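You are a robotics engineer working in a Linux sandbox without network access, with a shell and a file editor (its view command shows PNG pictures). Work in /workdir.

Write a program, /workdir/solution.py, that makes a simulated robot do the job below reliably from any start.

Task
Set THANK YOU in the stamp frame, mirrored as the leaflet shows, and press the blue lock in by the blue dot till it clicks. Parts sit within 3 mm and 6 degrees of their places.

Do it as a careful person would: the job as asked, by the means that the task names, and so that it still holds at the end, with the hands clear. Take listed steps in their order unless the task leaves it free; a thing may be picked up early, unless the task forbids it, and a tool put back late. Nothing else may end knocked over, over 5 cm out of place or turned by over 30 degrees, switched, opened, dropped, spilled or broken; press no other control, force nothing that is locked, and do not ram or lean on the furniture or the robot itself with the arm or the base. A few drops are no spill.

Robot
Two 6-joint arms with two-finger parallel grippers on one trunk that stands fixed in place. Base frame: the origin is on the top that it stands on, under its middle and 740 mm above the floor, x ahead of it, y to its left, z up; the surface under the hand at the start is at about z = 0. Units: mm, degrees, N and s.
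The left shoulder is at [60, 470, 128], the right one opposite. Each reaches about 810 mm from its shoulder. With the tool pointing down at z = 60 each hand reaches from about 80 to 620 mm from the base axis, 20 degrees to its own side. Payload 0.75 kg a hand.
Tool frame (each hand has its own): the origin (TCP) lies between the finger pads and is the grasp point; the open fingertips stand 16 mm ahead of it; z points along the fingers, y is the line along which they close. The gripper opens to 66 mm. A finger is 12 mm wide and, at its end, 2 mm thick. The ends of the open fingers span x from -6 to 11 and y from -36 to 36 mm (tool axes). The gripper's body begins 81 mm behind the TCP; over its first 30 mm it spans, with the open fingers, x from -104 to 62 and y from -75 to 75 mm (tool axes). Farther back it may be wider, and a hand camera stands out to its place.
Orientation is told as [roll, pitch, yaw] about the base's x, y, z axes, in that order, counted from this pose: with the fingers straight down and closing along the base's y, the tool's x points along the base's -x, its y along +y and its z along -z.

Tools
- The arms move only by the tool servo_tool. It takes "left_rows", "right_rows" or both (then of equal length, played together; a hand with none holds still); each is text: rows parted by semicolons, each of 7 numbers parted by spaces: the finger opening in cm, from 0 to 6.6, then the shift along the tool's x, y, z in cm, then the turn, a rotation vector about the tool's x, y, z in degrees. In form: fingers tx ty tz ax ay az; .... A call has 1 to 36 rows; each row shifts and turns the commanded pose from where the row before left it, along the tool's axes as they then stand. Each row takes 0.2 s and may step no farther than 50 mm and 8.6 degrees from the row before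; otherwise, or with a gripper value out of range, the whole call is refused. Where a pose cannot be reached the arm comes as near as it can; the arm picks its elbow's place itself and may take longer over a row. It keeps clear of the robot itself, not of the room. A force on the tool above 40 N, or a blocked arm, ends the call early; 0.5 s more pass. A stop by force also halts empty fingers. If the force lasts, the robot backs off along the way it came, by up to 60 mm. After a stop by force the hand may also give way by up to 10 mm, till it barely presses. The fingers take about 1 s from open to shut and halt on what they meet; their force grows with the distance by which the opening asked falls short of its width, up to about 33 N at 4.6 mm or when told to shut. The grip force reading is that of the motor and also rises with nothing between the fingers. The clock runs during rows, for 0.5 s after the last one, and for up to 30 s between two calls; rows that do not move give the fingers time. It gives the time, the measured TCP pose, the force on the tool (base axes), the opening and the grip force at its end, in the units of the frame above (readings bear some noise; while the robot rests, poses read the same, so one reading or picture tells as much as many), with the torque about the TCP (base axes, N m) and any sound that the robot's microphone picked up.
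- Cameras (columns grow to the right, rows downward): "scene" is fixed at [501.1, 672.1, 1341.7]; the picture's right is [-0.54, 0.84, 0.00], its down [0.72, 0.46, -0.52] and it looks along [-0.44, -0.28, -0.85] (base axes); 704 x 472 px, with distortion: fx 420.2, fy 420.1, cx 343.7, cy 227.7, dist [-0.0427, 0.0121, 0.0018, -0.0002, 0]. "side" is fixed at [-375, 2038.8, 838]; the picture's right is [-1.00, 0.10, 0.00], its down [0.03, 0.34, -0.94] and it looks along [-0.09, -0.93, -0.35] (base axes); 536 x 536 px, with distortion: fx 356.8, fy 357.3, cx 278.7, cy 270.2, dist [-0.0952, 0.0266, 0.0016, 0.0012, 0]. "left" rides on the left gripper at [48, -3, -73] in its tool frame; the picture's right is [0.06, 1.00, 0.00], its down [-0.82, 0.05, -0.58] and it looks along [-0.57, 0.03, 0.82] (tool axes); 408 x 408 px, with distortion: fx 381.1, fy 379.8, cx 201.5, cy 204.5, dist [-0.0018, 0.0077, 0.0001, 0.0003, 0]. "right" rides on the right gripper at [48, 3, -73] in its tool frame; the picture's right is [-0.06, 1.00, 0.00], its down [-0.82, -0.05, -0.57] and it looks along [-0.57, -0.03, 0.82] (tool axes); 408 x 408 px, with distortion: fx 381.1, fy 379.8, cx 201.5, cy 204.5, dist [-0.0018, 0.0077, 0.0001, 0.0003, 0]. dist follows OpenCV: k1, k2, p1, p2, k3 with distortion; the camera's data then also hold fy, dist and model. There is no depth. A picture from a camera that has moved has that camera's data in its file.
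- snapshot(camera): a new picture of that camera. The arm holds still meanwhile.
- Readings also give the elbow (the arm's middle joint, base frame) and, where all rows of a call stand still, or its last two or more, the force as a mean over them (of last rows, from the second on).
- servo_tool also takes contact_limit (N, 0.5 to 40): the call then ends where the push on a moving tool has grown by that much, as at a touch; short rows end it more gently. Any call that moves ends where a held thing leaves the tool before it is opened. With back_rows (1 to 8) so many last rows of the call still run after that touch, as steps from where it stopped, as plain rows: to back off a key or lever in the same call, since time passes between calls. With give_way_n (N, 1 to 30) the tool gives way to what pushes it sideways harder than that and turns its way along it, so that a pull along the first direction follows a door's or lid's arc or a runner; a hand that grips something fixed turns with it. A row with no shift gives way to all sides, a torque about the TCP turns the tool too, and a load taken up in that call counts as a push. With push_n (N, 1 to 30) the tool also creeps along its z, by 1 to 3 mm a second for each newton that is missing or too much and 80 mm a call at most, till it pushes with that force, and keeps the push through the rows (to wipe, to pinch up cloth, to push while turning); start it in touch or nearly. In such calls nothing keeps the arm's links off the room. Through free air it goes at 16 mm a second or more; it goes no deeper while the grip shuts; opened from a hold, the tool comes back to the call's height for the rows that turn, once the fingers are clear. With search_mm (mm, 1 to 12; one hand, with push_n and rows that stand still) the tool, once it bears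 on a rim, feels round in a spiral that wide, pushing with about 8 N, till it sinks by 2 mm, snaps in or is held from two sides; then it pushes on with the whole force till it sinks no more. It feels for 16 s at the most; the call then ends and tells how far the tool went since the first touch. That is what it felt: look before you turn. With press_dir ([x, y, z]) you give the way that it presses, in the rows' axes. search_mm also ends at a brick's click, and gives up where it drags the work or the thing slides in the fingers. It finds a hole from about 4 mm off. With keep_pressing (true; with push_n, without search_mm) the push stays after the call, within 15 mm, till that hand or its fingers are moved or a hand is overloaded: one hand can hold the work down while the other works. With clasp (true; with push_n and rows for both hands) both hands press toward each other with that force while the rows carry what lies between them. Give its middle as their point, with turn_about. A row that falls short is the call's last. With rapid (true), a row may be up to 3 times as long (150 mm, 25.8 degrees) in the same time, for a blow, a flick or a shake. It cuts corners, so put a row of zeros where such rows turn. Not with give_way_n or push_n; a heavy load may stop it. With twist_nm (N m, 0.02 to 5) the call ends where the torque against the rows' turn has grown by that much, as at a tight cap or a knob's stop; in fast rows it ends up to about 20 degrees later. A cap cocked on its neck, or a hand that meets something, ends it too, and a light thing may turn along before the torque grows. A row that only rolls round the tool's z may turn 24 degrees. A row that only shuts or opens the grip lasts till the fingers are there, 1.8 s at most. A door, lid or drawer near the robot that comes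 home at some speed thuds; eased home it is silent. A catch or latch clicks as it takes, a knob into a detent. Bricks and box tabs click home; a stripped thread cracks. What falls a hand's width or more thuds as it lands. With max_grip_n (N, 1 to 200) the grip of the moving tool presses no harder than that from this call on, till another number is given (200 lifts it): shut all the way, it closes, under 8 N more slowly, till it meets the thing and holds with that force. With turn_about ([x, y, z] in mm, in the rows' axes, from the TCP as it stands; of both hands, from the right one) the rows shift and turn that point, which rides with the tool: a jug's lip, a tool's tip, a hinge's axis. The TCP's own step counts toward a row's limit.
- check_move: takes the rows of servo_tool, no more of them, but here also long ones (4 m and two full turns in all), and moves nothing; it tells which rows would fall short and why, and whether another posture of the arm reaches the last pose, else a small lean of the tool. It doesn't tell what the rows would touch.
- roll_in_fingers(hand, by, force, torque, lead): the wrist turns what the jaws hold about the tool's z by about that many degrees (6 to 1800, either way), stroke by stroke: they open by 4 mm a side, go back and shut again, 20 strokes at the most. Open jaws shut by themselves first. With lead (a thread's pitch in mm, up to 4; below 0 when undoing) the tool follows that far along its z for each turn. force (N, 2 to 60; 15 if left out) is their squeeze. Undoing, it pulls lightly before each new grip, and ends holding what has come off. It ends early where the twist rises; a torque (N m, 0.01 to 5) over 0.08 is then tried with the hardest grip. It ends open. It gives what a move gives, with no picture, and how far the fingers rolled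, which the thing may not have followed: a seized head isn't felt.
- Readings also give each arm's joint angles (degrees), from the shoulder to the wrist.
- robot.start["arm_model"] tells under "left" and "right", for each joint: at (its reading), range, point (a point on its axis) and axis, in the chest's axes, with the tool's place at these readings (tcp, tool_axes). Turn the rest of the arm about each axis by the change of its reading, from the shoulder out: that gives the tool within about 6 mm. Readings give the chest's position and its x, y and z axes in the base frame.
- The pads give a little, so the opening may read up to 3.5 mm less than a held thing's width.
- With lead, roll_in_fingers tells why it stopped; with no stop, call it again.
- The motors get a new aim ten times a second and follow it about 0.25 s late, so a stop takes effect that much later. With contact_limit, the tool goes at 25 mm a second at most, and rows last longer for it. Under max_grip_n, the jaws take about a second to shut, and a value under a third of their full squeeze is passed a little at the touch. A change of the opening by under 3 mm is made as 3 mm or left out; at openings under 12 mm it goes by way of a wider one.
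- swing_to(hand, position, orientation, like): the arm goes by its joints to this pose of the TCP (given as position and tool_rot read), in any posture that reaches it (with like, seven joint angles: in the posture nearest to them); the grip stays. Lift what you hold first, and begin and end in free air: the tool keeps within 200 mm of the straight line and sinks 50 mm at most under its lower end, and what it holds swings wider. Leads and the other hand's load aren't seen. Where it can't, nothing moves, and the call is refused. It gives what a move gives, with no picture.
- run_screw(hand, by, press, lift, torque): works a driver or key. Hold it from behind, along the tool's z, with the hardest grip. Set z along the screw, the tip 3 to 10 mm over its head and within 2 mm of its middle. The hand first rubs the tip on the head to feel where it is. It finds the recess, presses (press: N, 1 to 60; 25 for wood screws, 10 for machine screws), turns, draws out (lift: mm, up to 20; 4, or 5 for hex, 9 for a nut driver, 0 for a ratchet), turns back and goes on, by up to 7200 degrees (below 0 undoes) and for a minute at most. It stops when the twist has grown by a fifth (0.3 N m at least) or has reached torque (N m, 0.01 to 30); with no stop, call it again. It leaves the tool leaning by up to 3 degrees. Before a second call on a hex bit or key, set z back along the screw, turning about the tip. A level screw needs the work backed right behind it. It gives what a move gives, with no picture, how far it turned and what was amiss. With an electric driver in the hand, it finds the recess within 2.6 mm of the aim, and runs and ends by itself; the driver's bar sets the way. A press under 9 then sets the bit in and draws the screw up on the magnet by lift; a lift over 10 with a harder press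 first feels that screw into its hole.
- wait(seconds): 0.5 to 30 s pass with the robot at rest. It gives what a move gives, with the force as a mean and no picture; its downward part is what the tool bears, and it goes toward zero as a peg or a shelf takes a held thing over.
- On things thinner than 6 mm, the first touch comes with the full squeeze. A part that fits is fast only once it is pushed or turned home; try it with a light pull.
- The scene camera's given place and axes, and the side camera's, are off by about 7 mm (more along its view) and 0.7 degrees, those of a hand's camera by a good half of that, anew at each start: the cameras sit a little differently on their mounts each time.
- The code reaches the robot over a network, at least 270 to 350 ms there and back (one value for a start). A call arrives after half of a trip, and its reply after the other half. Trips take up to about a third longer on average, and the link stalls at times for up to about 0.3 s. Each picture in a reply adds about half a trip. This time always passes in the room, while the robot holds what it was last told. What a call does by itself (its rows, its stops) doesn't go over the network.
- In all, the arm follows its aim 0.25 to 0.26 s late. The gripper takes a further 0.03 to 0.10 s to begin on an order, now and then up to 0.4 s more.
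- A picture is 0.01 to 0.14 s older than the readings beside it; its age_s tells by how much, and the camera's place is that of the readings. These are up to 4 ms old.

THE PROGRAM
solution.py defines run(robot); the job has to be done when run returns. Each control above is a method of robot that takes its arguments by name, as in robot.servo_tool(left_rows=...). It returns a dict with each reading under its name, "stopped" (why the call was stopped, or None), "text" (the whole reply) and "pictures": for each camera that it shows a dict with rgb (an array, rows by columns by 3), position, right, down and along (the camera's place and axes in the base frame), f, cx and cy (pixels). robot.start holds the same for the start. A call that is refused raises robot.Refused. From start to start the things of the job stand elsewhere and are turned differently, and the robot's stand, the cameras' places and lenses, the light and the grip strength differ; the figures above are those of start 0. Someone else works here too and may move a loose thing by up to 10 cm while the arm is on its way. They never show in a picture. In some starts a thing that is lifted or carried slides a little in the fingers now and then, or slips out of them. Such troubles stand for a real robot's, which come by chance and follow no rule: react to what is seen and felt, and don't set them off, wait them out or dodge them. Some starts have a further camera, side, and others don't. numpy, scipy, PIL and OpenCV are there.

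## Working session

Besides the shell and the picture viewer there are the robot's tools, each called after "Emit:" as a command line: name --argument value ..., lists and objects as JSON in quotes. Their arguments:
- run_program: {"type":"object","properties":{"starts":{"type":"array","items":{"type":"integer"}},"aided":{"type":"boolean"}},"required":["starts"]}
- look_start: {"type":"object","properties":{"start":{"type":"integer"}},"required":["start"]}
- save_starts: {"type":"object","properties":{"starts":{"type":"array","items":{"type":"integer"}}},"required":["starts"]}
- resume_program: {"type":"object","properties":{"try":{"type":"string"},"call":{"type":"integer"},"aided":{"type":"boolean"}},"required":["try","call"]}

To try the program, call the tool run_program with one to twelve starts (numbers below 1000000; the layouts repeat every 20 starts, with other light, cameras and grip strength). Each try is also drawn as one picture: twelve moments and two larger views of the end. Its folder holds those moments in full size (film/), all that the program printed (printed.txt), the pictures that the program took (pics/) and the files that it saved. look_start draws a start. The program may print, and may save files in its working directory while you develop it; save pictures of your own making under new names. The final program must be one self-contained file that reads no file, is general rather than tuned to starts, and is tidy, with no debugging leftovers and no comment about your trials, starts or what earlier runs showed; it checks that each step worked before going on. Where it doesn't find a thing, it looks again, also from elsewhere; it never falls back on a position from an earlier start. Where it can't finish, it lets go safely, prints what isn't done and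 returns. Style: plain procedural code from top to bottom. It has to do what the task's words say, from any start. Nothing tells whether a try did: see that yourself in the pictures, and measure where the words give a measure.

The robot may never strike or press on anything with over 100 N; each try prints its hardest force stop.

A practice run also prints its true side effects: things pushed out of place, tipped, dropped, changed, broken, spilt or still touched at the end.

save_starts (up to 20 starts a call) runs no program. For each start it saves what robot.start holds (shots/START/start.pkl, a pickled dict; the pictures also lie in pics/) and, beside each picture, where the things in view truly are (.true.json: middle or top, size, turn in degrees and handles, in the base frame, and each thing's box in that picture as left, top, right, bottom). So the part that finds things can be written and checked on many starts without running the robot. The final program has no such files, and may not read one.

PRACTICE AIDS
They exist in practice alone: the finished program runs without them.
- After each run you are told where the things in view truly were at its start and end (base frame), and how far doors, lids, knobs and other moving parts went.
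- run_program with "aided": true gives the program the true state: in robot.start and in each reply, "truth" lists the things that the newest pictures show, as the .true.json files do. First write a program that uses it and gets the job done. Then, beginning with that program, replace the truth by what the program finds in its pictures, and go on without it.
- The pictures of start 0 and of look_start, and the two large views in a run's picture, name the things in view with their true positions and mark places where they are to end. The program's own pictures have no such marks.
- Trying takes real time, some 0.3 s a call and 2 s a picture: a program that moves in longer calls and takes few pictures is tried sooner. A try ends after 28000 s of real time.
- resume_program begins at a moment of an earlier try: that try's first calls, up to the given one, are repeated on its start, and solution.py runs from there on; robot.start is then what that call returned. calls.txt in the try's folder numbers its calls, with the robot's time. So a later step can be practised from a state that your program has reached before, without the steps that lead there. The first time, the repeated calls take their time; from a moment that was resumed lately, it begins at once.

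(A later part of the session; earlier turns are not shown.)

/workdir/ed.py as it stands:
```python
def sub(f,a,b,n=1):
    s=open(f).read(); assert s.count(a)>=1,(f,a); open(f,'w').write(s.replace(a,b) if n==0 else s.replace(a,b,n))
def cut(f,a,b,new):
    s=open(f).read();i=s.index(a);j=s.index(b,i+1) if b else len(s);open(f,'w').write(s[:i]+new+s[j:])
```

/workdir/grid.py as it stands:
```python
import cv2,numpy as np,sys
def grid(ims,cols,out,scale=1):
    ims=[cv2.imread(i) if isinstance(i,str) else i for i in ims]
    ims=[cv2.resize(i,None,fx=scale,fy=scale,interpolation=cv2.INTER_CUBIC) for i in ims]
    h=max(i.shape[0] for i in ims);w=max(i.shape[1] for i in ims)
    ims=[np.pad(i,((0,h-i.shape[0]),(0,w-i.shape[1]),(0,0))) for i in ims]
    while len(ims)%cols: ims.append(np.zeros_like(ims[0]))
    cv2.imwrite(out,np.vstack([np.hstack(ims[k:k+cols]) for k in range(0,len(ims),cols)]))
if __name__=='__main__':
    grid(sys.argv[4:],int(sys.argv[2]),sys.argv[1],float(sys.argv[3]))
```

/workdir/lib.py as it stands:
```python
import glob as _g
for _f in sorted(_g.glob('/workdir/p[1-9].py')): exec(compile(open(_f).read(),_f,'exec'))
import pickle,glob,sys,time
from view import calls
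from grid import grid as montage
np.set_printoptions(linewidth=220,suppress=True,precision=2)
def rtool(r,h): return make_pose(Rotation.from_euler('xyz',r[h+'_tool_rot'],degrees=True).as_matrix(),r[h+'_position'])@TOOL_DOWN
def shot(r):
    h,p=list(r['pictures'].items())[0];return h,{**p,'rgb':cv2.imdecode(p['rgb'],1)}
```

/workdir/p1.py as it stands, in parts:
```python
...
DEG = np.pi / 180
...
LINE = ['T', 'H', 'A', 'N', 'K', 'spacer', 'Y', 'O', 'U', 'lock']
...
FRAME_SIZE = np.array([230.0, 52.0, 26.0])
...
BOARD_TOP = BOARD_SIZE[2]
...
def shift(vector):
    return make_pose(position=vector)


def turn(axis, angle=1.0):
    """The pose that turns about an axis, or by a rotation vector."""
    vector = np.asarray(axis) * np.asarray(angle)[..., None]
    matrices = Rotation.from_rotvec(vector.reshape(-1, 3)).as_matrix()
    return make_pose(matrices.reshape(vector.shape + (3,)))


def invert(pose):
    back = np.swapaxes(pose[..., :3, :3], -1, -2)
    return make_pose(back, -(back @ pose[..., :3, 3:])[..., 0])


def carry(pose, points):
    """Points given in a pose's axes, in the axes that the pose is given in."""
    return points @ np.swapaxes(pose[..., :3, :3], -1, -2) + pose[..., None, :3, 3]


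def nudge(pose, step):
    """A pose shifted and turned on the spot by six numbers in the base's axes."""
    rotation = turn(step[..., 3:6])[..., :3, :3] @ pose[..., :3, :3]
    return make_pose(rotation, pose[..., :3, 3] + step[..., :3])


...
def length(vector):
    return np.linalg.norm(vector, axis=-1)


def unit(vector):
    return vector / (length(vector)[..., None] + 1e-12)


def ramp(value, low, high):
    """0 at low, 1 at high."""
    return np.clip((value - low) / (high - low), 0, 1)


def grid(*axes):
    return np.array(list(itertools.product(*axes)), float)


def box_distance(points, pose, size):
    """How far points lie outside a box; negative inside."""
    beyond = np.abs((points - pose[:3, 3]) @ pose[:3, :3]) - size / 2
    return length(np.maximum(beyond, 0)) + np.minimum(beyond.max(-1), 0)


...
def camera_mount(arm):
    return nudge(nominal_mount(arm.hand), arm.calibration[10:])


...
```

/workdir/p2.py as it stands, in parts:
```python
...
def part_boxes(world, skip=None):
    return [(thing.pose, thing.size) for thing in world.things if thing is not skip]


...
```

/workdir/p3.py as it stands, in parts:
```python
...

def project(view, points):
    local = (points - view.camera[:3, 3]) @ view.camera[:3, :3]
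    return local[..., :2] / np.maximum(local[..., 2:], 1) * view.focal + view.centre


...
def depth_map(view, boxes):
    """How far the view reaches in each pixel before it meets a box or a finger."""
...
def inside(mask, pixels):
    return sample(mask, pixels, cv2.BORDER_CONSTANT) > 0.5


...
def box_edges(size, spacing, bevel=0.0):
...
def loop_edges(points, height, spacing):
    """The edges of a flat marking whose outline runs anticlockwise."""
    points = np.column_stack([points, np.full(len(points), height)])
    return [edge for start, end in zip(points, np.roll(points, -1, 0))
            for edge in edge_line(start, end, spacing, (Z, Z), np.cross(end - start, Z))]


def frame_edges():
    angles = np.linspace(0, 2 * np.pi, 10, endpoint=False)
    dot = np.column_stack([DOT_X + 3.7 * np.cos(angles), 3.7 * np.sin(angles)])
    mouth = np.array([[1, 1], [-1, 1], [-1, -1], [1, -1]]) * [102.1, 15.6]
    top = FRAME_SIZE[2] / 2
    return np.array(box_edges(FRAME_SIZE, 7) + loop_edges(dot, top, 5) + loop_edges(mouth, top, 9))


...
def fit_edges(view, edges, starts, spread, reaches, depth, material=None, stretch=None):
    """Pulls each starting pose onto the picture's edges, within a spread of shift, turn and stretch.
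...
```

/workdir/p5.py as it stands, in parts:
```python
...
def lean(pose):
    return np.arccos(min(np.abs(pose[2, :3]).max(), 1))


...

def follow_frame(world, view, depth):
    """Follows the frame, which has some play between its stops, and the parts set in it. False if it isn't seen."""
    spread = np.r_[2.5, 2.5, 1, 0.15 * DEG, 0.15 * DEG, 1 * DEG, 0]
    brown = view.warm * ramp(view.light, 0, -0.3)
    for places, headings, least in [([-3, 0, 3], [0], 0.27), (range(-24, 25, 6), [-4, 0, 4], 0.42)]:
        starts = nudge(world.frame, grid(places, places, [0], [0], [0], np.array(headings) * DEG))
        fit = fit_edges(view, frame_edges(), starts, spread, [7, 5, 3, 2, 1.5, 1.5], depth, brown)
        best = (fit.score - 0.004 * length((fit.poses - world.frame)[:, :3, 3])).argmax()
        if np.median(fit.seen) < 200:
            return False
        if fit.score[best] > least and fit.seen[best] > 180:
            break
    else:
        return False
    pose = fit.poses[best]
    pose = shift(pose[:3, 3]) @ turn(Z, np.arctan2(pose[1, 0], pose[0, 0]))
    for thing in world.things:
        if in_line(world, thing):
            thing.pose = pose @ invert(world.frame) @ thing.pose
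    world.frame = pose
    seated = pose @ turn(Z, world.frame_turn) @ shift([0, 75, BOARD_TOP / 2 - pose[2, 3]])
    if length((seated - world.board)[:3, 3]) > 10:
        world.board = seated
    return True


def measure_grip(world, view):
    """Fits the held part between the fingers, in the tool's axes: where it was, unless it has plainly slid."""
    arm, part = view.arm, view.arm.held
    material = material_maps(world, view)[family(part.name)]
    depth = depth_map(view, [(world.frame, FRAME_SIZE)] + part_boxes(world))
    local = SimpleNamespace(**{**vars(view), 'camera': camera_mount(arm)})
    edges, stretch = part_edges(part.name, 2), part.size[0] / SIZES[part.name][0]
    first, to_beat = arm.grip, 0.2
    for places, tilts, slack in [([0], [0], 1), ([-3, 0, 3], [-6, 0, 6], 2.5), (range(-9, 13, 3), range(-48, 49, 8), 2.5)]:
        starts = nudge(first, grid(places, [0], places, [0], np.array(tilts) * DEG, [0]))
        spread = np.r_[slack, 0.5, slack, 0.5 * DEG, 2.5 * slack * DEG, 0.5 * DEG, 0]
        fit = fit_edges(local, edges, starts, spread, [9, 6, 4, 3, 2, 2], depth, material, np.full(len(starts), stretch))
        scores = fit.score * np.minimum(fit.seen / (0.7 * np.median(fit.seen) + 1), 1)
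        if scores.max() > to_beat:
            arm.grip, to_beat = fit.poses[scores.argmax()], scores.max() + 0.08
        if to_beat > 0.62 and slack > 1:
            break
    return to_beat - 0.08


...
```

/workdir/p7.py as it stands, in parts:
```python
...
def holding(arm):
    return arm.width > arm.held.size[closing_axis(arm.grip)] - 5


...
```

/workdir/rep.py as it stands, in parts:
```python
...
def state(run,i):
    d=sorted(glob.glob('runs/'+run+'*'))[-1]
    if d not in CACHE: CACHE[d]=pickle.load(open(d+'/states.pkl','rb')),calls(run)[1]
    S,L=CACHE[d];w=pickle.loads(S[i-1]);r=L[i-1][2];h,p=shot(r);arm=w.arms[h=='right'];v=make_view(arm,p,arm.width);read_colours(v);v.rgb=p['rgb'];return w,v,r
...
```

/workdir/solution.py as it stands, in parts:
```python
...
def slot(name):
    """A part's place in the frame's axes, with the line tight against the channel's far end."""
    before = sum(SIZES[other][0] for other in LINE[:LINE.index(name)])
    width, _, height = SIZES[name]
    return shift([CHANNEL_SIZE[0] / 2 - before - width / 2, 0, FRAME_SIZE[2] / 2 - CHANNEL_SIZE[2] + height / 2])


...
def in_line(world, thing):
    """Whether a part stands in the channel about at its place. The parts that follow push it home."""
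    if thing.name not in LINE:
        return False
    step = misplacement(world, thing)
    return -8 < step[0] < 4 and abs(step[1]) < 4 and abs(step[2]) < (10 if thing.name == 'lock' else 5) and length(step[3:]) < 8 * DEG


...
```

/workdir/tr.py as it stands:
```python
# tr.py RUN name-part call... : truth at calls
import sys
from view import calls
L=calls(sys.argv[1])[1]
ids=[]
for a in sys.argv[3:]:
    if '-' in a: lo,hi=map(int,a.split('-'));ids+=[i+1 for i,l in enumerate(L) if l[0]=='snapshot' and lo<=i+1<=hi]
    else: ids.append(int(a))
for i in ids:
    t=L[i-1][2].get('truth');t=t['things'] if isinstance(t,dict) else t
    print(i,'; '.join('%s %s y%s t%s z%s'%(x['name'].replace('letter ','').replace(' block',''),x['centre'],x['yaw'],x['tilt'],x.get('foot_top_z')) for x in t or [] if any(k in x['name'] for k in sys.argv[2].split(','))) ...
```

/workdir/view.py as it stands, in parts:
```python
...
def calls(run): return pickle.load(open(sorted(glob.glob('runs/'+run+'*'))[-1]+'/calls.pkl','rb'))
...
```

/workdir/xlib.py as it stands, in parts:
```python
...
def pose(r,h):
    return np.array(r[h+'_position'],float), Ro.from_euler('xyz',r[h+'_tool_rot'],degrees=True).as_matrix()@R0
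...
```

```bash
cd /workdir && sed -n 150,215p runs/014_start45/dbg.txt | cut -c1-190; python rep.py 014_start45 176-200
```

```text
[155]   grip 0.69 change [-0.4 -0.1  0.6 -0.   0.7 -0.1] at [-2.   0.   6.5] w 27.0
[155]   line_up [-0.3 -0.1  1.1  0.6  0.   0.3]
[155]   INSERT True
[156]   fingers 41 -> 40.7
[157]     glide [275. -36.  72.] miss [ 1.3 -1.6 -0.8  0.1 -0.2  0.1] F [ 7. 13. -4.]
[158]   LINE T[0.2 0.4 1.3] H[-0.1  0.2  0.6] A?[-0.3 -0.1  1.1]
[158] WORK A 1 A[275.6 -20.   41.8] ln1 s0.77 t=333
[159]   travel right [  78.   43.   52.  -35.   92. -123.] err [-0.1 -0.6  0.8  0.2 -0.4  0.3] tcp [286.  18. 122.]
[160]   frame True [-1.5 -0.1 -0.3  0.2]
[160] WORK N 0 N[343.   94.4  27.7] ln1 s0.85 t=340
[160]   grasp N[343.   94.4  27.7] ln1 s0.85 left ax1 tilt 1 c0.0 d0.1 s4.0 off [0. 4.]
[161]   travel right [  0. -15. 105.   0.  90.   0.] err [-0.  -0.1 -0.   0.  -0.1 -0.3] tcp [ 340. -470.  234.]
[162]   travel left [-53.  24.  82.  -4.  70. 140.] err [-0.1 -0.   0.  -0.2 -0.2 -0.1] tcp [339.  81.  92.]
[163]   frame True [-1.3  1.1 -0.9 -0.2]
[163]   grasp N[342.8  93.2  28. ] ln0 s0.80 left ax1 tilt 0 c-1.0 d0.1 s4.0 off [0. 4.]
[164]     glide [343.  93.  49.] miss [-0.6  0.9  0.5  0.1 -0.3 -0.2] F [ 3. -3.  6.]
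[165]   grasp N[343.   93.3  27.9] ln0 s0.81 left ax1 tilt 0 c-1.0 d0.1 s4.0 off [0. 4.]
[166]     glide [343.  93.  32.] miss [-1.7  0.3 -0.  -0.   0.1  0.1] F [ 2. -4.  6.]
[167]   fingers 0 -> 27.0
[168]     glide [341.  95.  91.] miss [ 0.3  1.3  2.  -0.4 -0.1  0.2] F [-1.  2. -9.]
[169]   grip 0.74 change [ 0.1  0.  -0.8 -0.1  0.5  0. ] at [1.8 0.  3.2] w 27.0
[170]   travel left [-65.  32.  66.  -4.  78.  25.] err [ 0.  -0.5  0.7 -0.3 -0.2  0.3] tcp [268.  -6. 108.]
[171]   grip 0.77 change [ 0.2  0.1 -0.2 -0.1  0.1 -0. ] at [2.  0.1 3. ] w 27.0
[171]   frame True [ 1.9 -1.6  0.9  0.5]
[172]     glide [275.   7.  61.] miss [-1.   1.1 -0.5  0.2  0.1  0.2] F [ 2. -3.  5.]
[173]     glide [275.   7.  61.] miss [-0.2  0.7 -2.7  0.4  0.2  0.3] F [-10.  21.  -3.]
[174]     glide [275.   7.  61.] miss [ 1.  -0.4  3.4 -0.3 -0.3 -0.1] F [  6. -13.  -2.]
[175]     glide [275.   7.  61.] miss [-1.3  2.  -0.8  0.2  0.3  0.4] F [0. 1. 4.]
[176]   grip 0.76 change [ 0.   0.  -0.1 -0.1 -0.1 -0. ] at [2.1 0.1 2.9] w 27.0
[176]   frame True [-0.3  3.   0.2 -0.2]
[176]   line_up [-7.2 -0.5 16.8 -0.2  0.1  0.6]
[177]     glide [274.  10.  42.] miss [-0.7  1.7  0.8  0.2 -0.  -0.1] F [  5. -12.  12.]
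[178]     glide [274.   1.  42.] miss [-0.4  1.8  1.2  0.2  0.1  0.1] F [-9. 23. -1.]
[179]   grip 0.75 change [ 0.2 -0.  -0.1 -0.1  0.5  0. ] at [2.3 0.1 2.8] w 27.0
[179]   line_up [ 0.9 -0.2  0.8 -0.1  0.7  0.1]
[179]   INSERT True
[180]   fingers 41 -> 40.7
[181]     glide [272.   1.  70.] miss [ 0.   0.5  1.4 -0.1 -0.3  0.2] F [ 0. -2. -9.]
[182]   frame True [0.1 3.  0.6 0.1]
[182]   LINE T[0.2 0.4 1.3] H[-0.1  0.2  0.6] A[-0.2 -0.1  0.9]
[182] WORK N 1 N[274.3   4.2  41.2] ln0 s0.36 t=386
[182]   grasp N[274.3   4.2  41.2] ln0 s0.36 left ax1 tilt 0 c-0.9 d0.1 s4.0 off [0. 4.]
[183]   travel left [-65.  34.  63.  -4.  80.  24.] err [ 0.1 -0.2  0.1  0.  -0.   0.1] tcp [271. -12. 106.]
[184]   grasp N[274.3   4.3  41. ] ln0 s0.38 left ax1 tilt 0 c-0.9 d0.1 s4.0 off [0. 4.]
[185]     glide [274.   4.  63.] miss [-1.1  1.6 -0.1  0.1  0.  -0.1] F [ 1. -2.  5.]
[186]   grasp N[274.3   4.1  41. ] ln0 s0.37 left ax1 tilt 0 c-0.9 d0.1 s4.0 off [0. 4.]
[187]     glide [274.   4.  45.] miss [-1.2  0.6 -2.   0.4  0.3  0.1] F [ 2. -4.  7.]
[188]   fingers 0 -> 27.0
[189]     glide [274.   5.  88.] miss [-0.7  1.9  0.2 -0.2  0.   0.1] F [  0.   3. -10.]
[190]   grip 0.76 change [-0.4  0.1 -0.3 -0.  -0.1 -0. ] at [-1.   0.1  1.6] w 27.0
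[190]   frame True [-0.5  3.   0.1 -0.1]
[191]     glide [274.  19.  60.] miss [-0.7  2.9  0.9 -0.2  0.  -0.2] F [ 2. -5. -5.]
[192]     glide [274.  19.  60.] miss [ 0.3  2.1  0.8  0.1  0.  -0.3] F [-10.  20.  -3.]
[193]   grip 0.76 change [-0.1  0.   0.1 -0.  -0.  -0. ] at [-1.   0.1  1.7] w 27.0
[193]   line_up [-9.1  0.1 19.6 -0.   0.1 -0.1]
[194]     glide [274.  19.  41.] miss [-0.8  1.7  1.2  0.1 -0.2  0.1] F [ 3. -3. 10.]
[195]     glide [274.  10.  40.] miss [-0.5  2.5  1.7  0.1 -0.   0.2] F [-8. 22.  0.]
[196]   grip 0.74 change [ 0.2 -0.  -0.  -0.   0.4 -0. ] at [-0.9  0.1  1.7] w 27.0
[196]   line_up [-0.1 -0.2  0.7  0.1  0.6  0.2]
[196]   INSERT True
[197]   fingers 41 -> 40.7
[198]     glide [272.  11.  70.] miss [-1.1  0.4  1.9 -0.3  0.  -0. ] F [-1.  2. -9.]
[199]   frame True [0.2 2.9 0.5 0. ]
[199]   LINE T[0.2 0.4 1.3] H[-0.1  0.2  0.6] A[-0.2 -0.1  0.9] N[ 2.7 -0.2  0.8]
[199] WORK K 0 K[ 186.6 -115.3   15.8] ln0 s0.60 t=414
[199]   grasp K[ 186.6 -115.3   15.8] ln0 s0.60 right ax1 tilt 0 c0.0 d0.1 s4.0 off [0. 4.]
```

View /workdir/v/a.png

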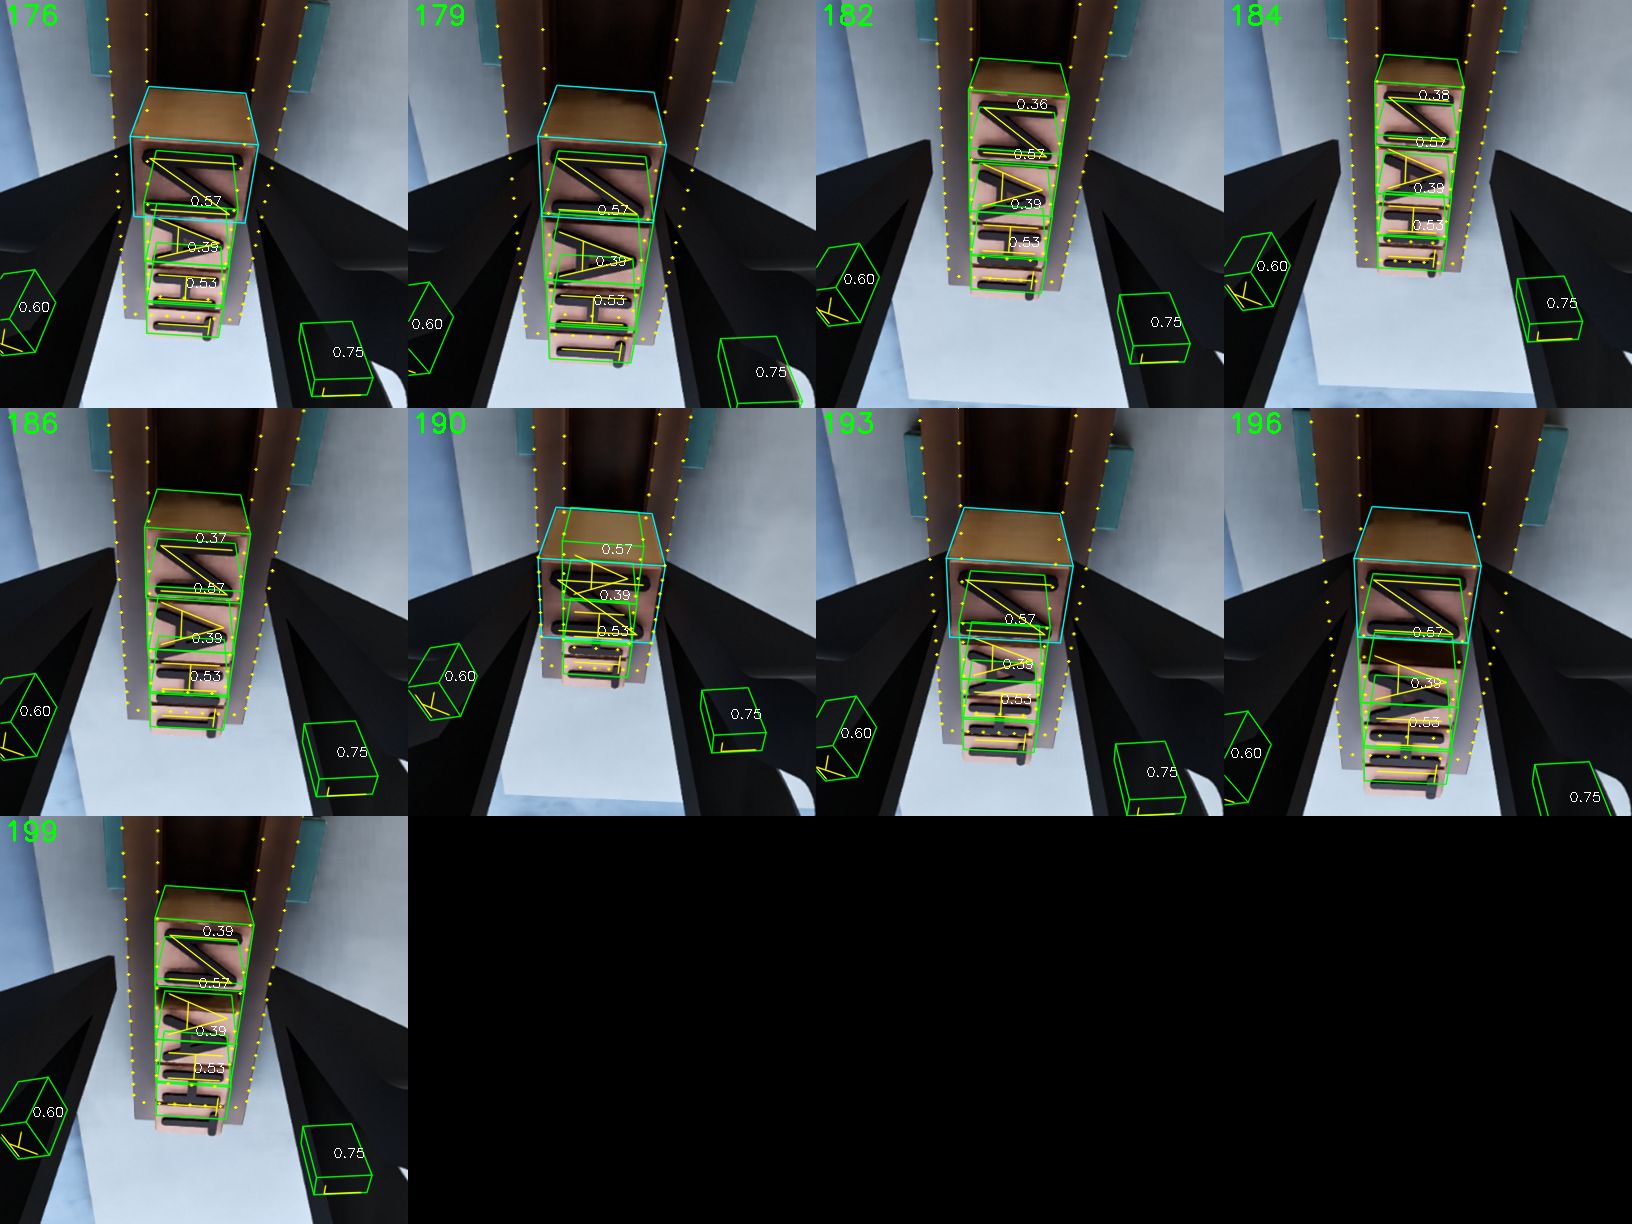

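```bash
cd /workdir && cat dlib.py | head -60; cat view.py | head -30; python tr.py 014_start45 frame,board 70 176 199 452
```

```text
from lib import *
RUNS={1:'009_start1',**{s:'010_start%d'%s for s in (22,24,26,27,31,34,35,36,37,39)}}
def load(s):
    w=pickle.load(open(f'data/w_{s}.pkl','rb'));st,L=calls(RUNS[s]);out=[]
    for i,(n,k,r) in enumerate(L):
        if n=='snapshot': out.append((i+1,r))
    return w,out
def mkview(w,r):
    h,p=shot(r);v=make_view(w.arms[h=='right'],p,r.get(h+'_gripper_width',66));read_colours(v);v.rgb=p['rgb'];return v
def truth(r):
    t=r['truth'];t=t['things'] if isinstance(t,dict) else t;o={}
    for x in t:
        n=x['name']
        if n.startswith('letter'): o[n[7].upper()]=x
        elif n.startswith('spacer'): o['spacer']=x
        elif n=='type lock': o['lock']=x
    return o
def draw(im,v,t,col=(0,255,0),k=1):
    c=project(v,carry(t.pose,CORNERS*t.size))*k+(k-1)/2;eye=carry(invert(t.pose),v.camera[None,:3,3])[0]
    for i in range(8):
        for b,ax in ((4,0),(2,1),(1,2)):
            if not i&b:
                oth=[a for a in range(3) if a!=ax]
                if any(np.sign(CORNERS[i,a])*eye[a]>t.size[a]/2 for a in oth): cv2.line(im,tuple((c[i]*16).astype(int).tolist()),tuple((c[i|b]*16).astype(int).tolist()),col,1,cv2.LINE_AA,4)
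    if t.name in STROKES and eye[2]>17:
        for s in STROKES[t.name]:
            p=np.array(s)*[t.size[0]/2-4,9.5];p=project(v,carry(t.pose,np.c_[p,np.full(len(p),INK_HEIGHT)]))*k+(k-1)/2
            cv2.polylines(im,[(p*16).astype(np.int32)],False,(0,255,255),1,cv2.LINE_AA,4)
def prep(w):
    w.leaflet=w.board@shift([0,180,-6])@turn(X,-LEAFLET_LEAN);w.things=[];w.frame_turn=0
import pickle,glob,sys,cv2,numpy as np
from grid import grid
def calls(run): return pickle.load(open(sorted(glob.glob('runs/'+run+'*'))[-1]+'/calls.pkl','rb'))
def pics(run):
    return [(i+1,cv2.imdecode(list(r['pictures'].values())[0]['rgb'],1)) for i,(n,k,r) in enumerate(calls(run)[1]) if n=='snapshot']
if __name__=='__main__':
    # view.py run first_call last_call cols scale
    a,b=int(sys.argv[2]),int(sys.argv[3]);o=[]
    for i,im in pics(sys.argv[1]):
        if a<=i<=b:
            im=im[:,:,::-1].copy();cv2.putText(im,str(i),(4,24),0,.9,(0,255,0),2);o.append(im)
    grid(o,int(sys.argv[4]),'v/a.png',float(sys.argv[5]))
70 type board [355.0, 30.0, 10.0] y-90.0 t0 z[0.0, 19.0]; stamp frame [280.0, 30.0, 25.0] y-90.0 t0 z[12.0, 38.0]
176 stamp frame [280.0, 28.0, 25.0] y-90.0 t0 z[12.0, 38.0]; type board [355.0, 30.0, 10.0] y-90.0 t0 z[0.0, 19.0]
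199 stamp frame [279.0, 28.0, 25.0] y-90.0 t0 z[12.0, 38.0]; type board [355.0, 30.0, 10.0] y-90.0 t0 z[0.0, 19.0]
452 stamp frame [281.0, 11.0, 25.0] y-89.0 t0 z[12.0, 38.0]; type board [356.0, 14.0, 10.0] y-89.0 t0 z[0.0, 19.0]
```

```bash
cd /workdir && cat lib.py && cat > t12.py <<'EOF'
# t12.py RUN lo hi: replay frame tracking against truth
from rep import *
def tf(r):
    t=r.get('truth');t=t['things'] if isinstance(t,dict) else t or []
    for x in t:
        if x['name']=='stamp frame': return np.r_[x['centre'],x['yaw']]
run=sys.argv[1];lo,hi=map(int,sys.argv[2:4]);L=calls(run)[1];F=None;o=[];errs=[];miss=[]
for i in [i+1 for i,l in enumerate(L) if l[0]=='snapshot' and lo<=i+1<=hi]:
    w,v,r=state(run,i)
    if F is None: F=w.frame
    for t in w.things:
        if t.name in LINE and box_distance(t.pose[:3,3],w.frame,FRAME_SIZE+[0,0,20])<0 and lean(t.pose)<.1 and (t.confirmed or in_line(w,t)): t.pose=F@slot(t.name)
    w.frame=F
    if v.arm.held is not None and holding(v.arm): measure_grip(w,v)
    load=[] if v.arm.held is None else [(v.tool@v.arm.grip,v.arm.held.size)]
    ok=follow_frame(w,v,depth_map(v,part_boxes(w)+load));F=w.frame;T=tf(r)
    if T is None: continue
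    e=np.r_[F[:3,3],np.degrees(np.arctan2(F[1,0],F[0,0]))]-T
    vis=inside(v.free,project(v,carry(F,grid(np.linspace(-110,110,12),[-22,22],[13])))[None]).mean()
    if ok: errs.append(np.r_[i,v.arm.hand=='right',e])
    elif vis>.35: miss.append(i)
errs=np.array(errs)
for h in (0,1):
    e=errs[errs[:,1]==h,2:];print('hand',h,len(e),'mean',e.mean(0).round(1),'sd',e.std(0).round(1))
print('along:',' '.join('%d%s%.0f'%(e[0],'LR'[int(e[1])],e[3]) for e in errs if abs(e[3])>2.5));print('missed',miss)
EOF
python t12.py 014_start45 66 470 & python t12.py 014_start49 66 640; wait
```

```text
import glob as _g
for _f in sorted(_g.glob('/workdir/p[1-9].py')): exec(compile(open(_f).read(),_f,'exec'))
import pickle,glob,sys,time
from view import calls
from grid import grid as montage
np.set_printoptions(linewidth=220,suppress=True,precision=2)
def rtool(r,h): return make_pose(Rotation.from_euler('xyz',r[h+'_tool_rot'],degrees=True).as_matrix(),r[h+'_position'])@TOOL_DOWN
def shot(r):
    h,p=list(r['pictures'].items())[0];return h,{**p,'rgb':cv2.imdecode(p['rgb'],1)}
hand 0 60 mean [-5.6  6.8 -0.2  0.2] sd [1.2 5.9 0.6 0.2]
hand 1 23 mean [-4.9  7.2  0.2  0.2] sd [0.6 6.2 0.3 0.2]
along: 67L4 69L4 73L4 82L4 91L3 106L3 110L4 113L3 116L3 137L3 149R3 152R3 155R3 158R3 163L3 165L3 169L3 176L5 179L5 182L8 184L8 186L8 190L11 193L11 196L11 199L14 202R17 204R17 240L9 242L15 245L15 247L15 249L12 251L12 253L15 255L14 257L14 259L20 261L20 263L16 265L16 267L15 269L19 271L19 274R16 276R14 283R14 288R14 291R15 294R15 333R12 433L3 435L3 452L3 454L3 469L3
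missed []
hand 0 79 mean [5.  0.6 0.5 0.4] sd [0.8 1.9 0.5 0.3]
hand 1 23 mean [ 4.8  0.6 -0.1  0.6] sd [0.4 1.  0.6 0.1]
along: 75L-3 77L-6 166L4 196R3 231L4 241L4 243L7 246L7 249L10 428L3
missed [307, 312, 481, 486]
```

```bash
cd /workdir && cp p5.py old/p5_c4.py && cp p7.py old/p7_c4.py && cp p6.py old/p6_c4.py && cp p9.py old/p9_c4.py && cp p2.py old/p2_c4.py && python - <<'EOF'
from ed import *
cut('p5.py','def follow_frame','def measure_grip','''def find_shift(view, edges, steps, spread, depth, material):
    """Fits edges that are given in the view's own axes, from some small steps away. Gives the pose, its score and the pixels seen."""
    fit = fit_edges(view, edges, nudge(np.eye(4), steps), spread, [7, 5, 3, 2, 1.5, 1.5], depth, material)
    scores = fit.score * np.minimum(fit.seen / (0.7 * fit.seen.max() + 1), 1) - 0.008 * length(fit.poses[:, :3, 3])
    best = scores.argmax()
    return fit.poses[best], scores[best], fit.seen[best]


def follow_frame(world, view, depth):
    """Follows the frame and the parts set in it, for the board may slide: across the channel by the frame's long edges,
    and along it by its ends and dot. False if it isn't seen."""
    dark = np.maximum(view.warm, view.grey) * ramp(view.light, 0, -0.3)
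    edges, pose = frame_edges(), world.frame
    lengthwise = np.abs(unit(edges[:, 1])[:, 0]) > 0.99
    spread = np.r_[0, 2.5, 1, 0.15 * DEG, 0.15 * DEG, 1 * DEG, 0]
    for places, headings, least in [([-3, 0, 3], [0], 0.27), (range(-24, 25, 6), [-4, 0, 4], 0.35)]:
        steps = grid([0], places, [0], [0], [0], np.array(headings) * DEG)
        across, score, seen = find_shift(seen_from(view, pose), edges[lengthwise], steps, spread, depth, dark)
        if score > least and seen > 180:
            break
    else:
        return False
    pose = pose @ across
    steps = grid(range(-21, 22, 3), *[[0]] * 5)
    along, score, seen = find_shift(seen_from(view, pose), edges[~lengthwise], steps, np.r_[2.5, [0] * 6], depth, dark)
    DBG.append((score, seen, along[0, 3]))
    if score > 0.35 and seen > 40:
        pose = pose @ along
    pose = shift(pose[:3, 3]) @ turn(Z, np.arctan2(pose[1, 0], pose[0, 0]))
    for thing in world.things:
        if in_line(world, thing):
            thing.pose = pose @ invert(world.frame) @ thing.pose
    world.frame = pose
    seated = pose @ turn(Z, world.frame_turn) @ shift([0, 75, BOARD_TOP / 2 - pose[2, 3]])
    if length((seated - world.board)[:3, 3]) > 10:
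        world.board = seated
    return True
DBG=[]

''')
sub('p5.py',"    local = SimpleNamespace(**{**vars(view), 'camera': camera_mount(arm)})\n","    local = seen_from(view, view.tool)\n")
sub('p3.py','def project(view, points):','''def seen_from(view, pose):
    """The same view in the axes of a pose."""
    return SimpleNamespace(**{**vars(view), 'camera': invert(pose) @ view.camera})


def project(view, points):''')
sub('p3.py','''    return np.array(box_edges(FRAME_SIZE, 7) + loop_edges(dot, top, 5) + loop_edges(mouth, top, 9))''','''    return np.array(box_edges(FRAME_SIZE, 5) + loop_edges(dot, top, 5) + loop_edges(mouth, top, 7))''')
sub('t12.py',"    if ok: errs.append(np.r_[i,v.arm.hand=='right',e])","    if ok: errs.append(np.r_[i,v.arm.hand=='right',e]);len(sys.argv)>4 and print(i,v.arm.hand[0],e.round(1),np.round(DBG[-1],2))")
EOF
python t12.py 014_start45 66 470 v > /tmp/a.txt & python t12.py 014_start49 66 640; wait; cat /tmp/a.txt | tail -n 75 | paste - - | cut -c1-200
```

```text
hand 0 80 mean [5.2 0.3 0.6 0.5] sd [0.6 0.7 0.4 0.2]
hand 1 21 mean [ 5.  -0.3  0.2  0.6] sd [0.4 1.7 0.4 0.1]
along: 82L4 266R-4 268R-4 270R-4
missed [307, 312, 481, 486]
137 l [-4.4  2.6  1.   0.2] [  0.69 125.3    0.73]	149 r [-4.6  2.3  0.2  0.1] [  0.64 118.35   0.22]
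152 r [-4.4  2.6  0.4  0.1] [  0.62 125.08  -0.27]	155 r [-4.7  3.5  0.6  0.2] [  0.62 125.72  -0.84]
158 r [-4.5  3.3  0.6  0.2] [  0.63 114.5    0.18]	160 r [-6.   3.3  0.3  0.4] [ 0.16 28.53  1.3 ]
163 l [-7.1  3.  -0.2 -0. ] [  0.74 106.92   0.25]	165 l [-7.2  3.  -0.3 -0.2] [  0.72 121.25   0.02]
169 l [-7.1  1.8 -0.5 -0.1] [ 0.5  60.94  1.19]	171 l [-5.4  1.8 -0.1  0.3] [ 0.1  28.55  0.44]
176 l [-5.7  1.8 -0.1  0.4] [ 0.   32.45 -0.  ]	179 l [-4.9  1.8 -0.   0.4] [ 0.   24.02  0.  ]
182 l [-4.7  1.8  0.6  0.5] [ 0.14 42.25 -0.34]	184 l [-4.6  1.8  0.6  0.5] [ 0.24 39.42 -0.5 ]
186 l [-4.6  1.8  0.3  0.5] [ 0.03 32.78  0.17]	190 l [-5.1  1.8  0.3  0.3] [ 0.09 29.1  -0.25]
193 l [-5.4  1.8 -0.1  0.4] [ 0.   31.36  0.  ]	196 l [-5.6  1.8 -0.2  0.3] [ 0.   35.42  0.  ]
199 l [-5.4  1.8  0.4  0.3] [ 0.05 30.83 -0.07]	202 r [-3.9  3.2  0.  -0. ] [  0.55 192.83  -1.43]
204 r [-3.9  2.9  0.1  0.1] [  0.47 220.93   0.35]	210 r [-5.4  1.8  0.1  0.4] [  0.76 155.54   1.07]
215 r [-5.3  2.3  0.1  0.3] [  0.82 176.16  -0.44]	218 r [-4.6  2.1  0.2  0.4] [  0.8  183.78   0.17]
221 r [-4.3  1.9  0.2  0.4] [  0.81 160.87   0.21]	232 l [-4.6  1.9  0.1  0.5] [ 0.  24.3 -0. ]
235 l [-4.5  1.9 -0.2  0.5] [ 0.   17.59  0.  ]	238 l [-4.9  4.9 -0.4  0.5] [ 0.   18.83  0.  ]
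240 l [-5.4 11.9 -0.4  0.8] [ 0.   19.21  0.  ]	242 l [-5.4 17.9 -0.2  0.2] [ 0.   19.65  0.  ]
245 l [-5.1 17.9  0.4  0.2] [ 0.   17.87 -0.  ]	247 l [-4.7  1.3  0.4  0.1] [ 0.42 82.05 16.56]
249 l [-5.9  1.3 -0.2 -0.2] [ 0.09 27.56  4.15]	251 l [-4.1  1.3 -0.8  0.2] [ 0.31 58.13  1.08]
253 l [-5.6  1.3  0.2 -0.1] [0. 0. 0.]	255 l [-5.6  1.5  0.3  0. ] [  0.61 107.81  -0.22]
257 l [-5.7  1.6  0.2  0.1] [  0.68 111.84  -0.05]	259 l [-5.8  2.2  0.   0.1] [  0.67 128.13  -0.62]
261 l [-5.9  2.2  0.1 -0.2] [0. 0. 0.]	263 l [-6.1  2.5 -0.1 -0.2] [  0.8  174.23  -0.32]
265 l [-4.2  2.5  0.2  0.2] [ 0.08 61.73 15.96]	267 l [-5.   2.3 -0.1  0.2] [  0.74 192.62   0.22]
269 l [-4.8  2.3 -0.2  0.2] [  0.6  104.52  -0.01]	271 l [-5.2  2.3 -0.1  0.2] [ 0.16 52.8   7.96]
274 r [-5.7  2.4  0.5 -0.3] [ 0.63 94.88 -0.1 ]	283 r [-4.9  1.4  0.1  0. ] [  0.53 170.73   0.99]
288 r [-4.9  1.4  0.   0.1] [  0.65 190.48   0.01]	291 r [-5.2  1.9  0.   0.1] [  0.8  197.71  -0.48]
294 r [-5.1  1.7  0.1  0.2] [  0.64 175.91   0.2 ]	306 r [-4.9  1.7 -0.1  0.2] [0. 0. 0.]
311 r [-4.7  1.7 -0.1  0.4] [0. 0. 0.]	330 r [-4.6  1.7  0.   0.3] [0. 0. 0.]
333 r [-4.9  1.7  0.1  0.1] [0. 0. 0.]	352 r [-5.   1.7  0.1  0.2] [0. 0. 0.]
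356 r [-4.9  1.7  0.1  0.2] [ 0.23 75.61  0.18]	358 r [-5.   1.8  0.1  0.1] [  0.5  139.05  -0.12]
361 r [-5.   1.8  0.2  0.1] [  0.78 206.66  -0.05]	364 r [-5.   2.   0.1  0.1] [  0.59 182.04  -0.21]
378 l [-5.2  1.1 -0.1  0.3] [  0.36 138.09   0.9 ]	382 l [-5.1  1.8 -0.7  0.4] [  0.4  129.31  -0.7 ]
385 l [-5.3  1.8 -0.7  0.4] [  0.25 102.8   -0.02]	388 l [-5.1  1.8  0.1  0.3] [  0.27 101.07   0.88]
418 l [-6.4  0.7 -0.5 -0. ] [ 0.35 59.62  1.13]	420 l [ -6.3 -10.1  -1.1  -0. ] [  0.38 112.45  10.8 ]
425 l [ -6.2 -10.5  -1.2  -0.1] [  0.37 106.18   0.41]	428 l [ -5.7 -10.5  -1.2   0.2] [  0.29 107.83   0.83]
433 l [ -5.6 -10.5  -1.   -0.2] [  0.33 213.86 -13.5 ]	435 l [-5.8  2.7 -1.1 -0.1] [  0.4 203.4 -13.2]
452 l [-6.1  3.2 -1.1  0.7] [  0.53 153.32   0.51]	454 l [-6.   3.3 -1.2  0.7] [  0.65 137.92  -0.1 ]
469 l [-5.2  2.9 -1.1  0.4] [  0.5  155.3    0.47]	hand 0 60 mean [-5.5  2.3 -0.1  0.2] sd [1.1 4.6 0.5 0.3]
hand 1 25 mean [-4.9  2.1  0.2  0.2] sd [0.5 0.6 0.2 0.2]	along: 67L4 69L4 73L4 75L4 77L4 82L6 91L3 106L3 110L4 113L3 116L3 126L3 131L3 134L3 137L3 152R3 155R3 158R3 160R3 163L3 165L3 202R3 204R3 238L
missed []	
```

```bash
cd /workdir && python rep.py 014_start45 356 382 385 388 418 420 428 433 435 238 251 271
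```

```text
(no output)
```

View /workdir/v/a.png

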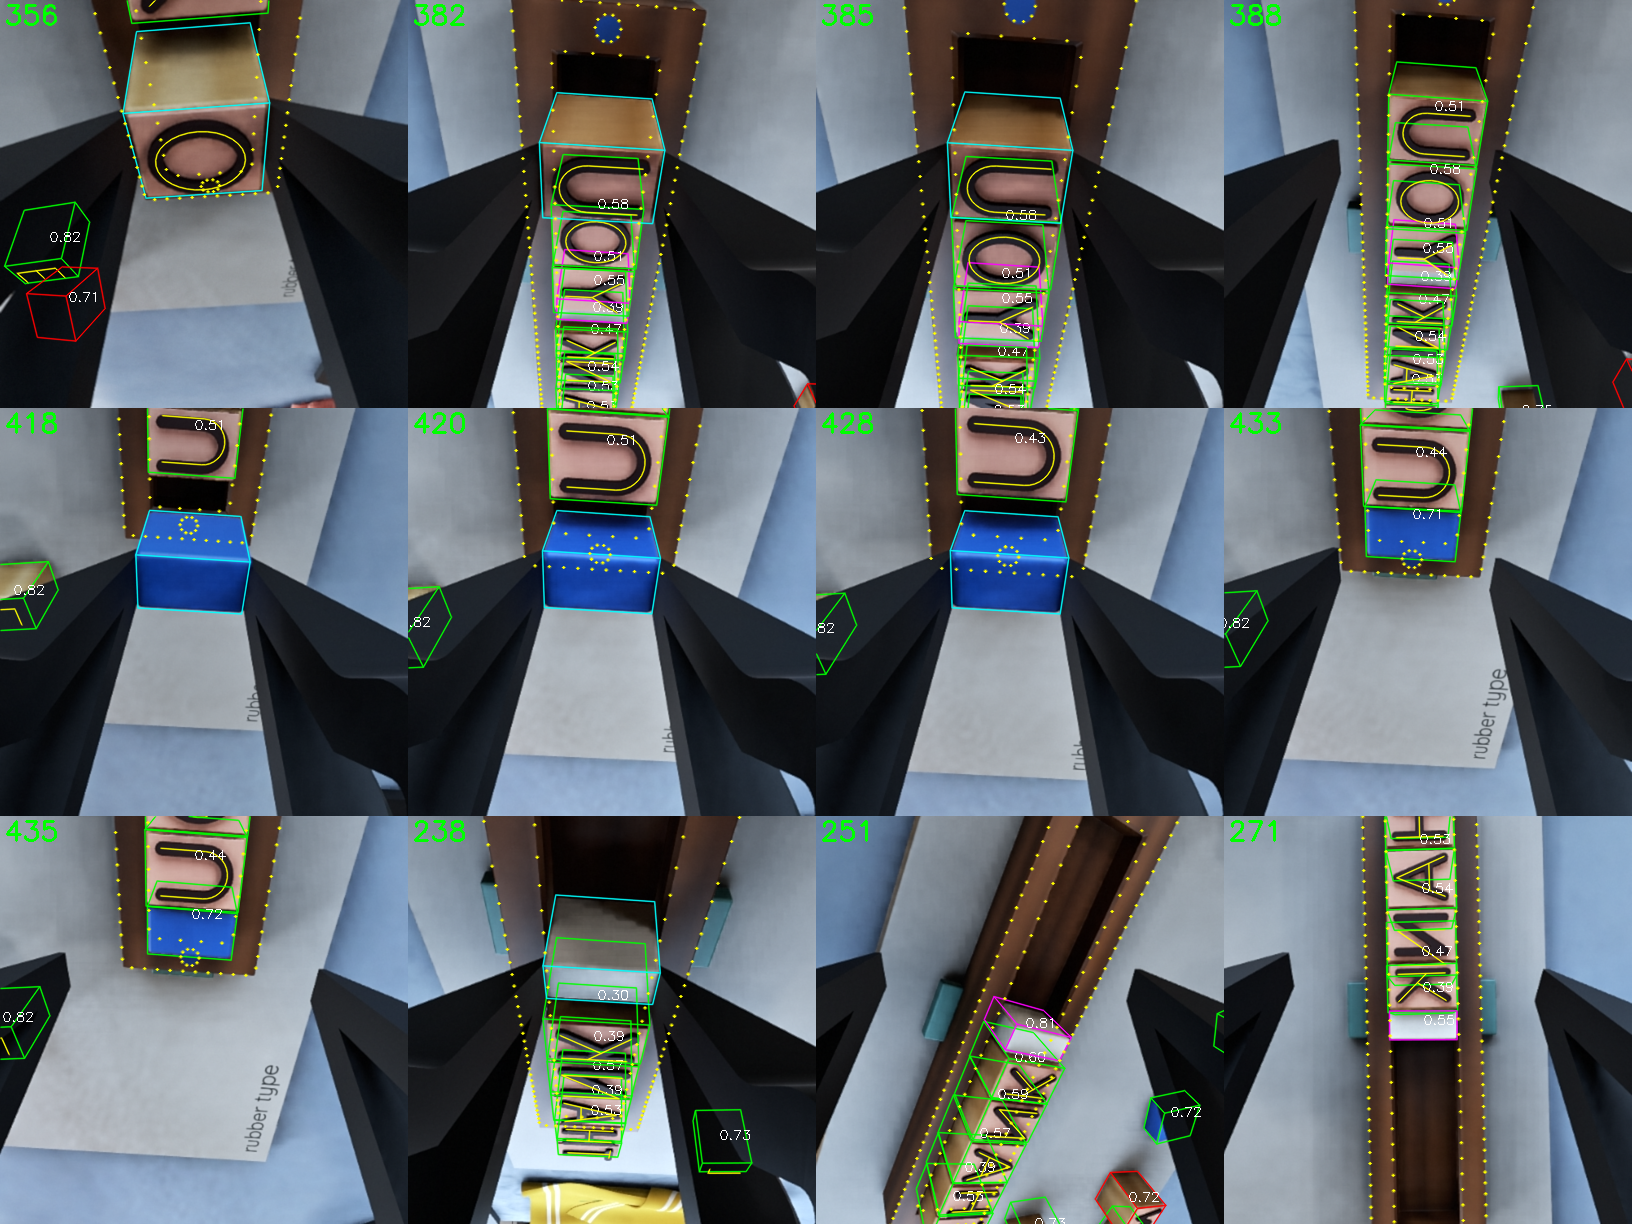

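```bash
cd /workdir && awk -F'[][]' '$2>=556 && $2<=590' runs/014_start49/dbg.txt | cut -c1-170; python - <<'EOF'
from lib import *
L=calls('014_start49')[1]
for i in (563,564,565,566): print(i,L[i-1][0],str(L[i-1][1])[:150]); 
print(L[564][2]['text'])
EOF
```

```text
[556]     glide [448. 271.  47.] miss [ 0.   0.5 -0.6  0.1  0.3 -0.1] F [-0.  2.  5.]
[557]   grasp lock[448.5 271.4  26.7] ln0 s0.80 left ax1 tilt 0 c-0.8 d0.6 s4.0 off [0. 4.]
[558]     glide [448. 271.  31.] miss [-0.5 -0.  -0.2  0.1  0.3 -0.1] F [ 4. -2.  7.]
[559]   fingers 0 -> 26.8
[560]     glide [448. 271.  88.] miss [ 0.9 -0.4  0.8  0.1  0.   0. ] F [ -1.   1. -10.]
[561]   grip 0.86 change [-0.4 -0.   0.3  0.  -0.  -0. ] at [-1.  -0.   4.1] w 26.8
[562]   travel left [-58.  15.  94.   0.  71.  37.] err [ 0.1 -0.3  0.2 -0.3 -0.1 -0. ] tcp [283. 119. 103.]
[563]   grip 0.55 change [ 0.1 -0.1 -0.2  0.   0.4  0. ] at [-0.9 -0.1  3.9] w 26.8
[564]     glide [288. 123.  61.] miss [ 1.5  0.2  2.3  0.3 -0.  -0.3] F [ 4. -5. 12.]
[565]     glide [288. 123.  61.] miss [ 0.7 -0.3  2.7 -0.2 -0.1  0.2] F [ 11. -14.   3.]
[566]     glide [288. 123.  61.] miss [ 0.4 -0.2  2.4 -0.3 -0.4  0.1] F [-1.  3. 10.]
[567]   grip 0.54 change [-0.  -0.  -0.   0.   0.1 -0. ] at [-0.9 -0.1  3.9] w 26.8
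[567]   line_up [-7.9  0.6 20.9  0.4 -0.2  0.1]
[568]     glide [288. 114.  61.] miss [ 1.3 -0.6  2.8 -0.4 -0.1  0.1] F [-8. 15.  1.]
[569]     glide [288. 114.  41.] miss [ 2.7 -3.8 20.8 -1.6 -1.3 -0.1] F [-1.  1. 35.]
[570]     glide [290. 110.  70.] miss [-0.1 -0.5  0.2  0.1  0.1 -0. ] F [  0.   1. -10.]
[571]     glide [288. 124.  61.] miss [ 0.7 -0.6  2.6 -0.4 -0.   0.2] F [ 10. -15.   1.]
[572]     glide [288. 124.  61.] miss [ 0.7  0.1  2.3 -0.3 -0.  -0.2] F [ 2. -3.  8.]
[573]   grip 0.65 change [ -4.2  -0.1   6.4  -0.  -54.7  -0.2] at [-5.1 -0.2 10.2] w 26.8
[573]   line_up [ -4.3   0.5  14.6  -0.1 -55.   -0.1]
[574]     glide [288. 117.  67.] miss [ 1.  -0.1  6.  -3.7 -0.4 -0.1] F [-9. 25.  6.]
[575]     glide [288. 117.  67.] miss [ 1.6  0.2  6.  -3.6 -0.6 -0.4] F [-9. 24.  5.]
[576]     glide [288. 117.  67.] miss [ 0.3  0.2  5.9 -3.6 -0.8 -0.5] F [-7. 24.  5.]
[577]     glide [288. 117.  67.] miss [-0.6 -0.1  5.7 -3.7 -0.8 -0.6] F [-9. 24.  7.]
[578]   grip 0.62 change [-0.3  0.1 -1.7 -0.  -5.1  0. ] at [-5.4 -0.2  8.6] w 26.8
[578]   line_up None
[578]   INSERT False
[579]     glide [287. 117.  95.] miss [-1.7  1.   0.6 -2.9 -0.3 -0.9] F [  5. -12.  -5.]
[580]   grip 0.63 change [-0.   0.1  0.1  0.  -1.7 -0.1] at [-5.4 -0.1  8.6] w 26.8
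[581]   travel left [-54.  26.  83.  28.  57. -62.] err [ 1.  -1.8  3.  -0.9 -3.6 -0.3] tcp [433.  94.  96.]
[582]   grip 0.68 change [ 0.2 -0.  -0.5  0.   1.5 -0.1] at [-5.2 -0.1  8.1] w 26.8
[582]   PUT [450.  91.  20.] turns 0.9999999999999999
[583]     glide [441.  91.  32.] miss [-1.5 -0.6 -0.2 -2.8  0.1 -0.4] F [ 2. -4.  6.]
[584]     glide [441.  91.  22.] miss [-0.4 -6.   8.4 -3.2 -0.6 -0.6] F [-10.  14.   7.]
[585]     glide [441.  91.  21.] miss [ 1.3 -8.3  9.8 -3.2 -1.5 -1.5] F [-6. 11.  5.]
[586]     glide [441.  91.  19.] miss [ 1.8 -9.7 11.3 -3.6 -1.5 -1.7] F [-3.  6.  7.]
[587]   fingers 41 -> 40.9
[588]     glide [410.  86.  74.] miss [-0.2  2.2  0.9 -3.   0.2 -0.4] F [  9. -14.  -4.]
[589]   LINE T[0.5 1.  1.8] H[0.  0.8 0.9] A[ 0.4 -0.2  1.5] N[-0.   0.2 -0.1] K[-1.   0.   1.8] sp[-1.9 -0.1  3.3] Y[-2.4  0.2  1.9] O[-1.  -0.1  0.7] U[-1.2 -0.   0.8]
[589] WORK lock 9 lock[429.4  82.7  23. ] ln39 s0.78 t=1200
[589]   grasp lock[429.4  82.7  23. ] ln39 s0.78 left ax1 tilt 6 c0.1 dinf s4.5 off [ 0. -2.]
[590]   travel left [-45.  47.  43.  -3.  95. -39.] err [ 0.9 -3.1  5.5 -1.7 -4.3  1.4] tcp [436.  82.  86.]
563 snapshot {'camera': 'left'}
564 servo_tool {'left_rows': '0.0000 0.2091 -0.0398 1.4934 1.1450 1.6768 -0.0462;0.0000 0.0670 0.0546 0.6334 -0.0475 -0.0219 -0.0312;0.0000 0.0949 0.0899 0.6334 -0.0
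565 servo_tool {'left_rows': '0.0000 -0.2344 -0.1420 -1.1838 -0.6751 -1.2658 0.0150;0.0000 -0.0583 -0.0811 -0.2046 -0.2611 -0.5682 -0.2282;0.0000 -0.0073 -0.0313 0.0
566 servo_tool {'left_rows': '0.0000 0.1824 -0.0541 1.3057 0.9772 1.5791 0.3760;0.0000 0.0224 -0.0350 0.1936 0.0360 0.1968 0.2001;0.0000 0.0033 -0.0149 0.0584 0.0231
time_s: 1153.4
left_position: [284.3, 120.0, 78.7]
left_tool_rot: [0.0, -0.1, -94.4]
left_contact_force: [11.0, -13.6, 2.9]
left_moment: [0.43, 0.07, -0.06]
left_gripper_width: 26.8
left_gripper_force: 31.3
left_joint angles: [57.3, 16.2, 0.0, 97.6, 0.0, 66.2, -37.1]
left_elbow: [135.9, 351.0, 399.0]
right_position: [335.5, -471.0, 237.7]
right_tool_rot: [0.1, -0.5, -0.4]
right_contact_force: [0.7, 0.6, -0.2]
right_moment: [0.0, -0.01, -0.01]
right_gripper_width: 65.8
right_gripper_force: 0.0
right_joint angles: [-0.3, -16.1, 0.0, 105.2, 0.1, 90.5, 0.1]
right_elbow: [34.0, -469.9, 433.0]
left joints allow a turn about the tool's z of: [130.0, -210.0]
chest position: [-0.1, 0.0, 128.1]
chest axes: [[1.0, 0.0, 0.0], [0.0, 1.0, 0.0], [0.0, 0.0, 1.0]]
```

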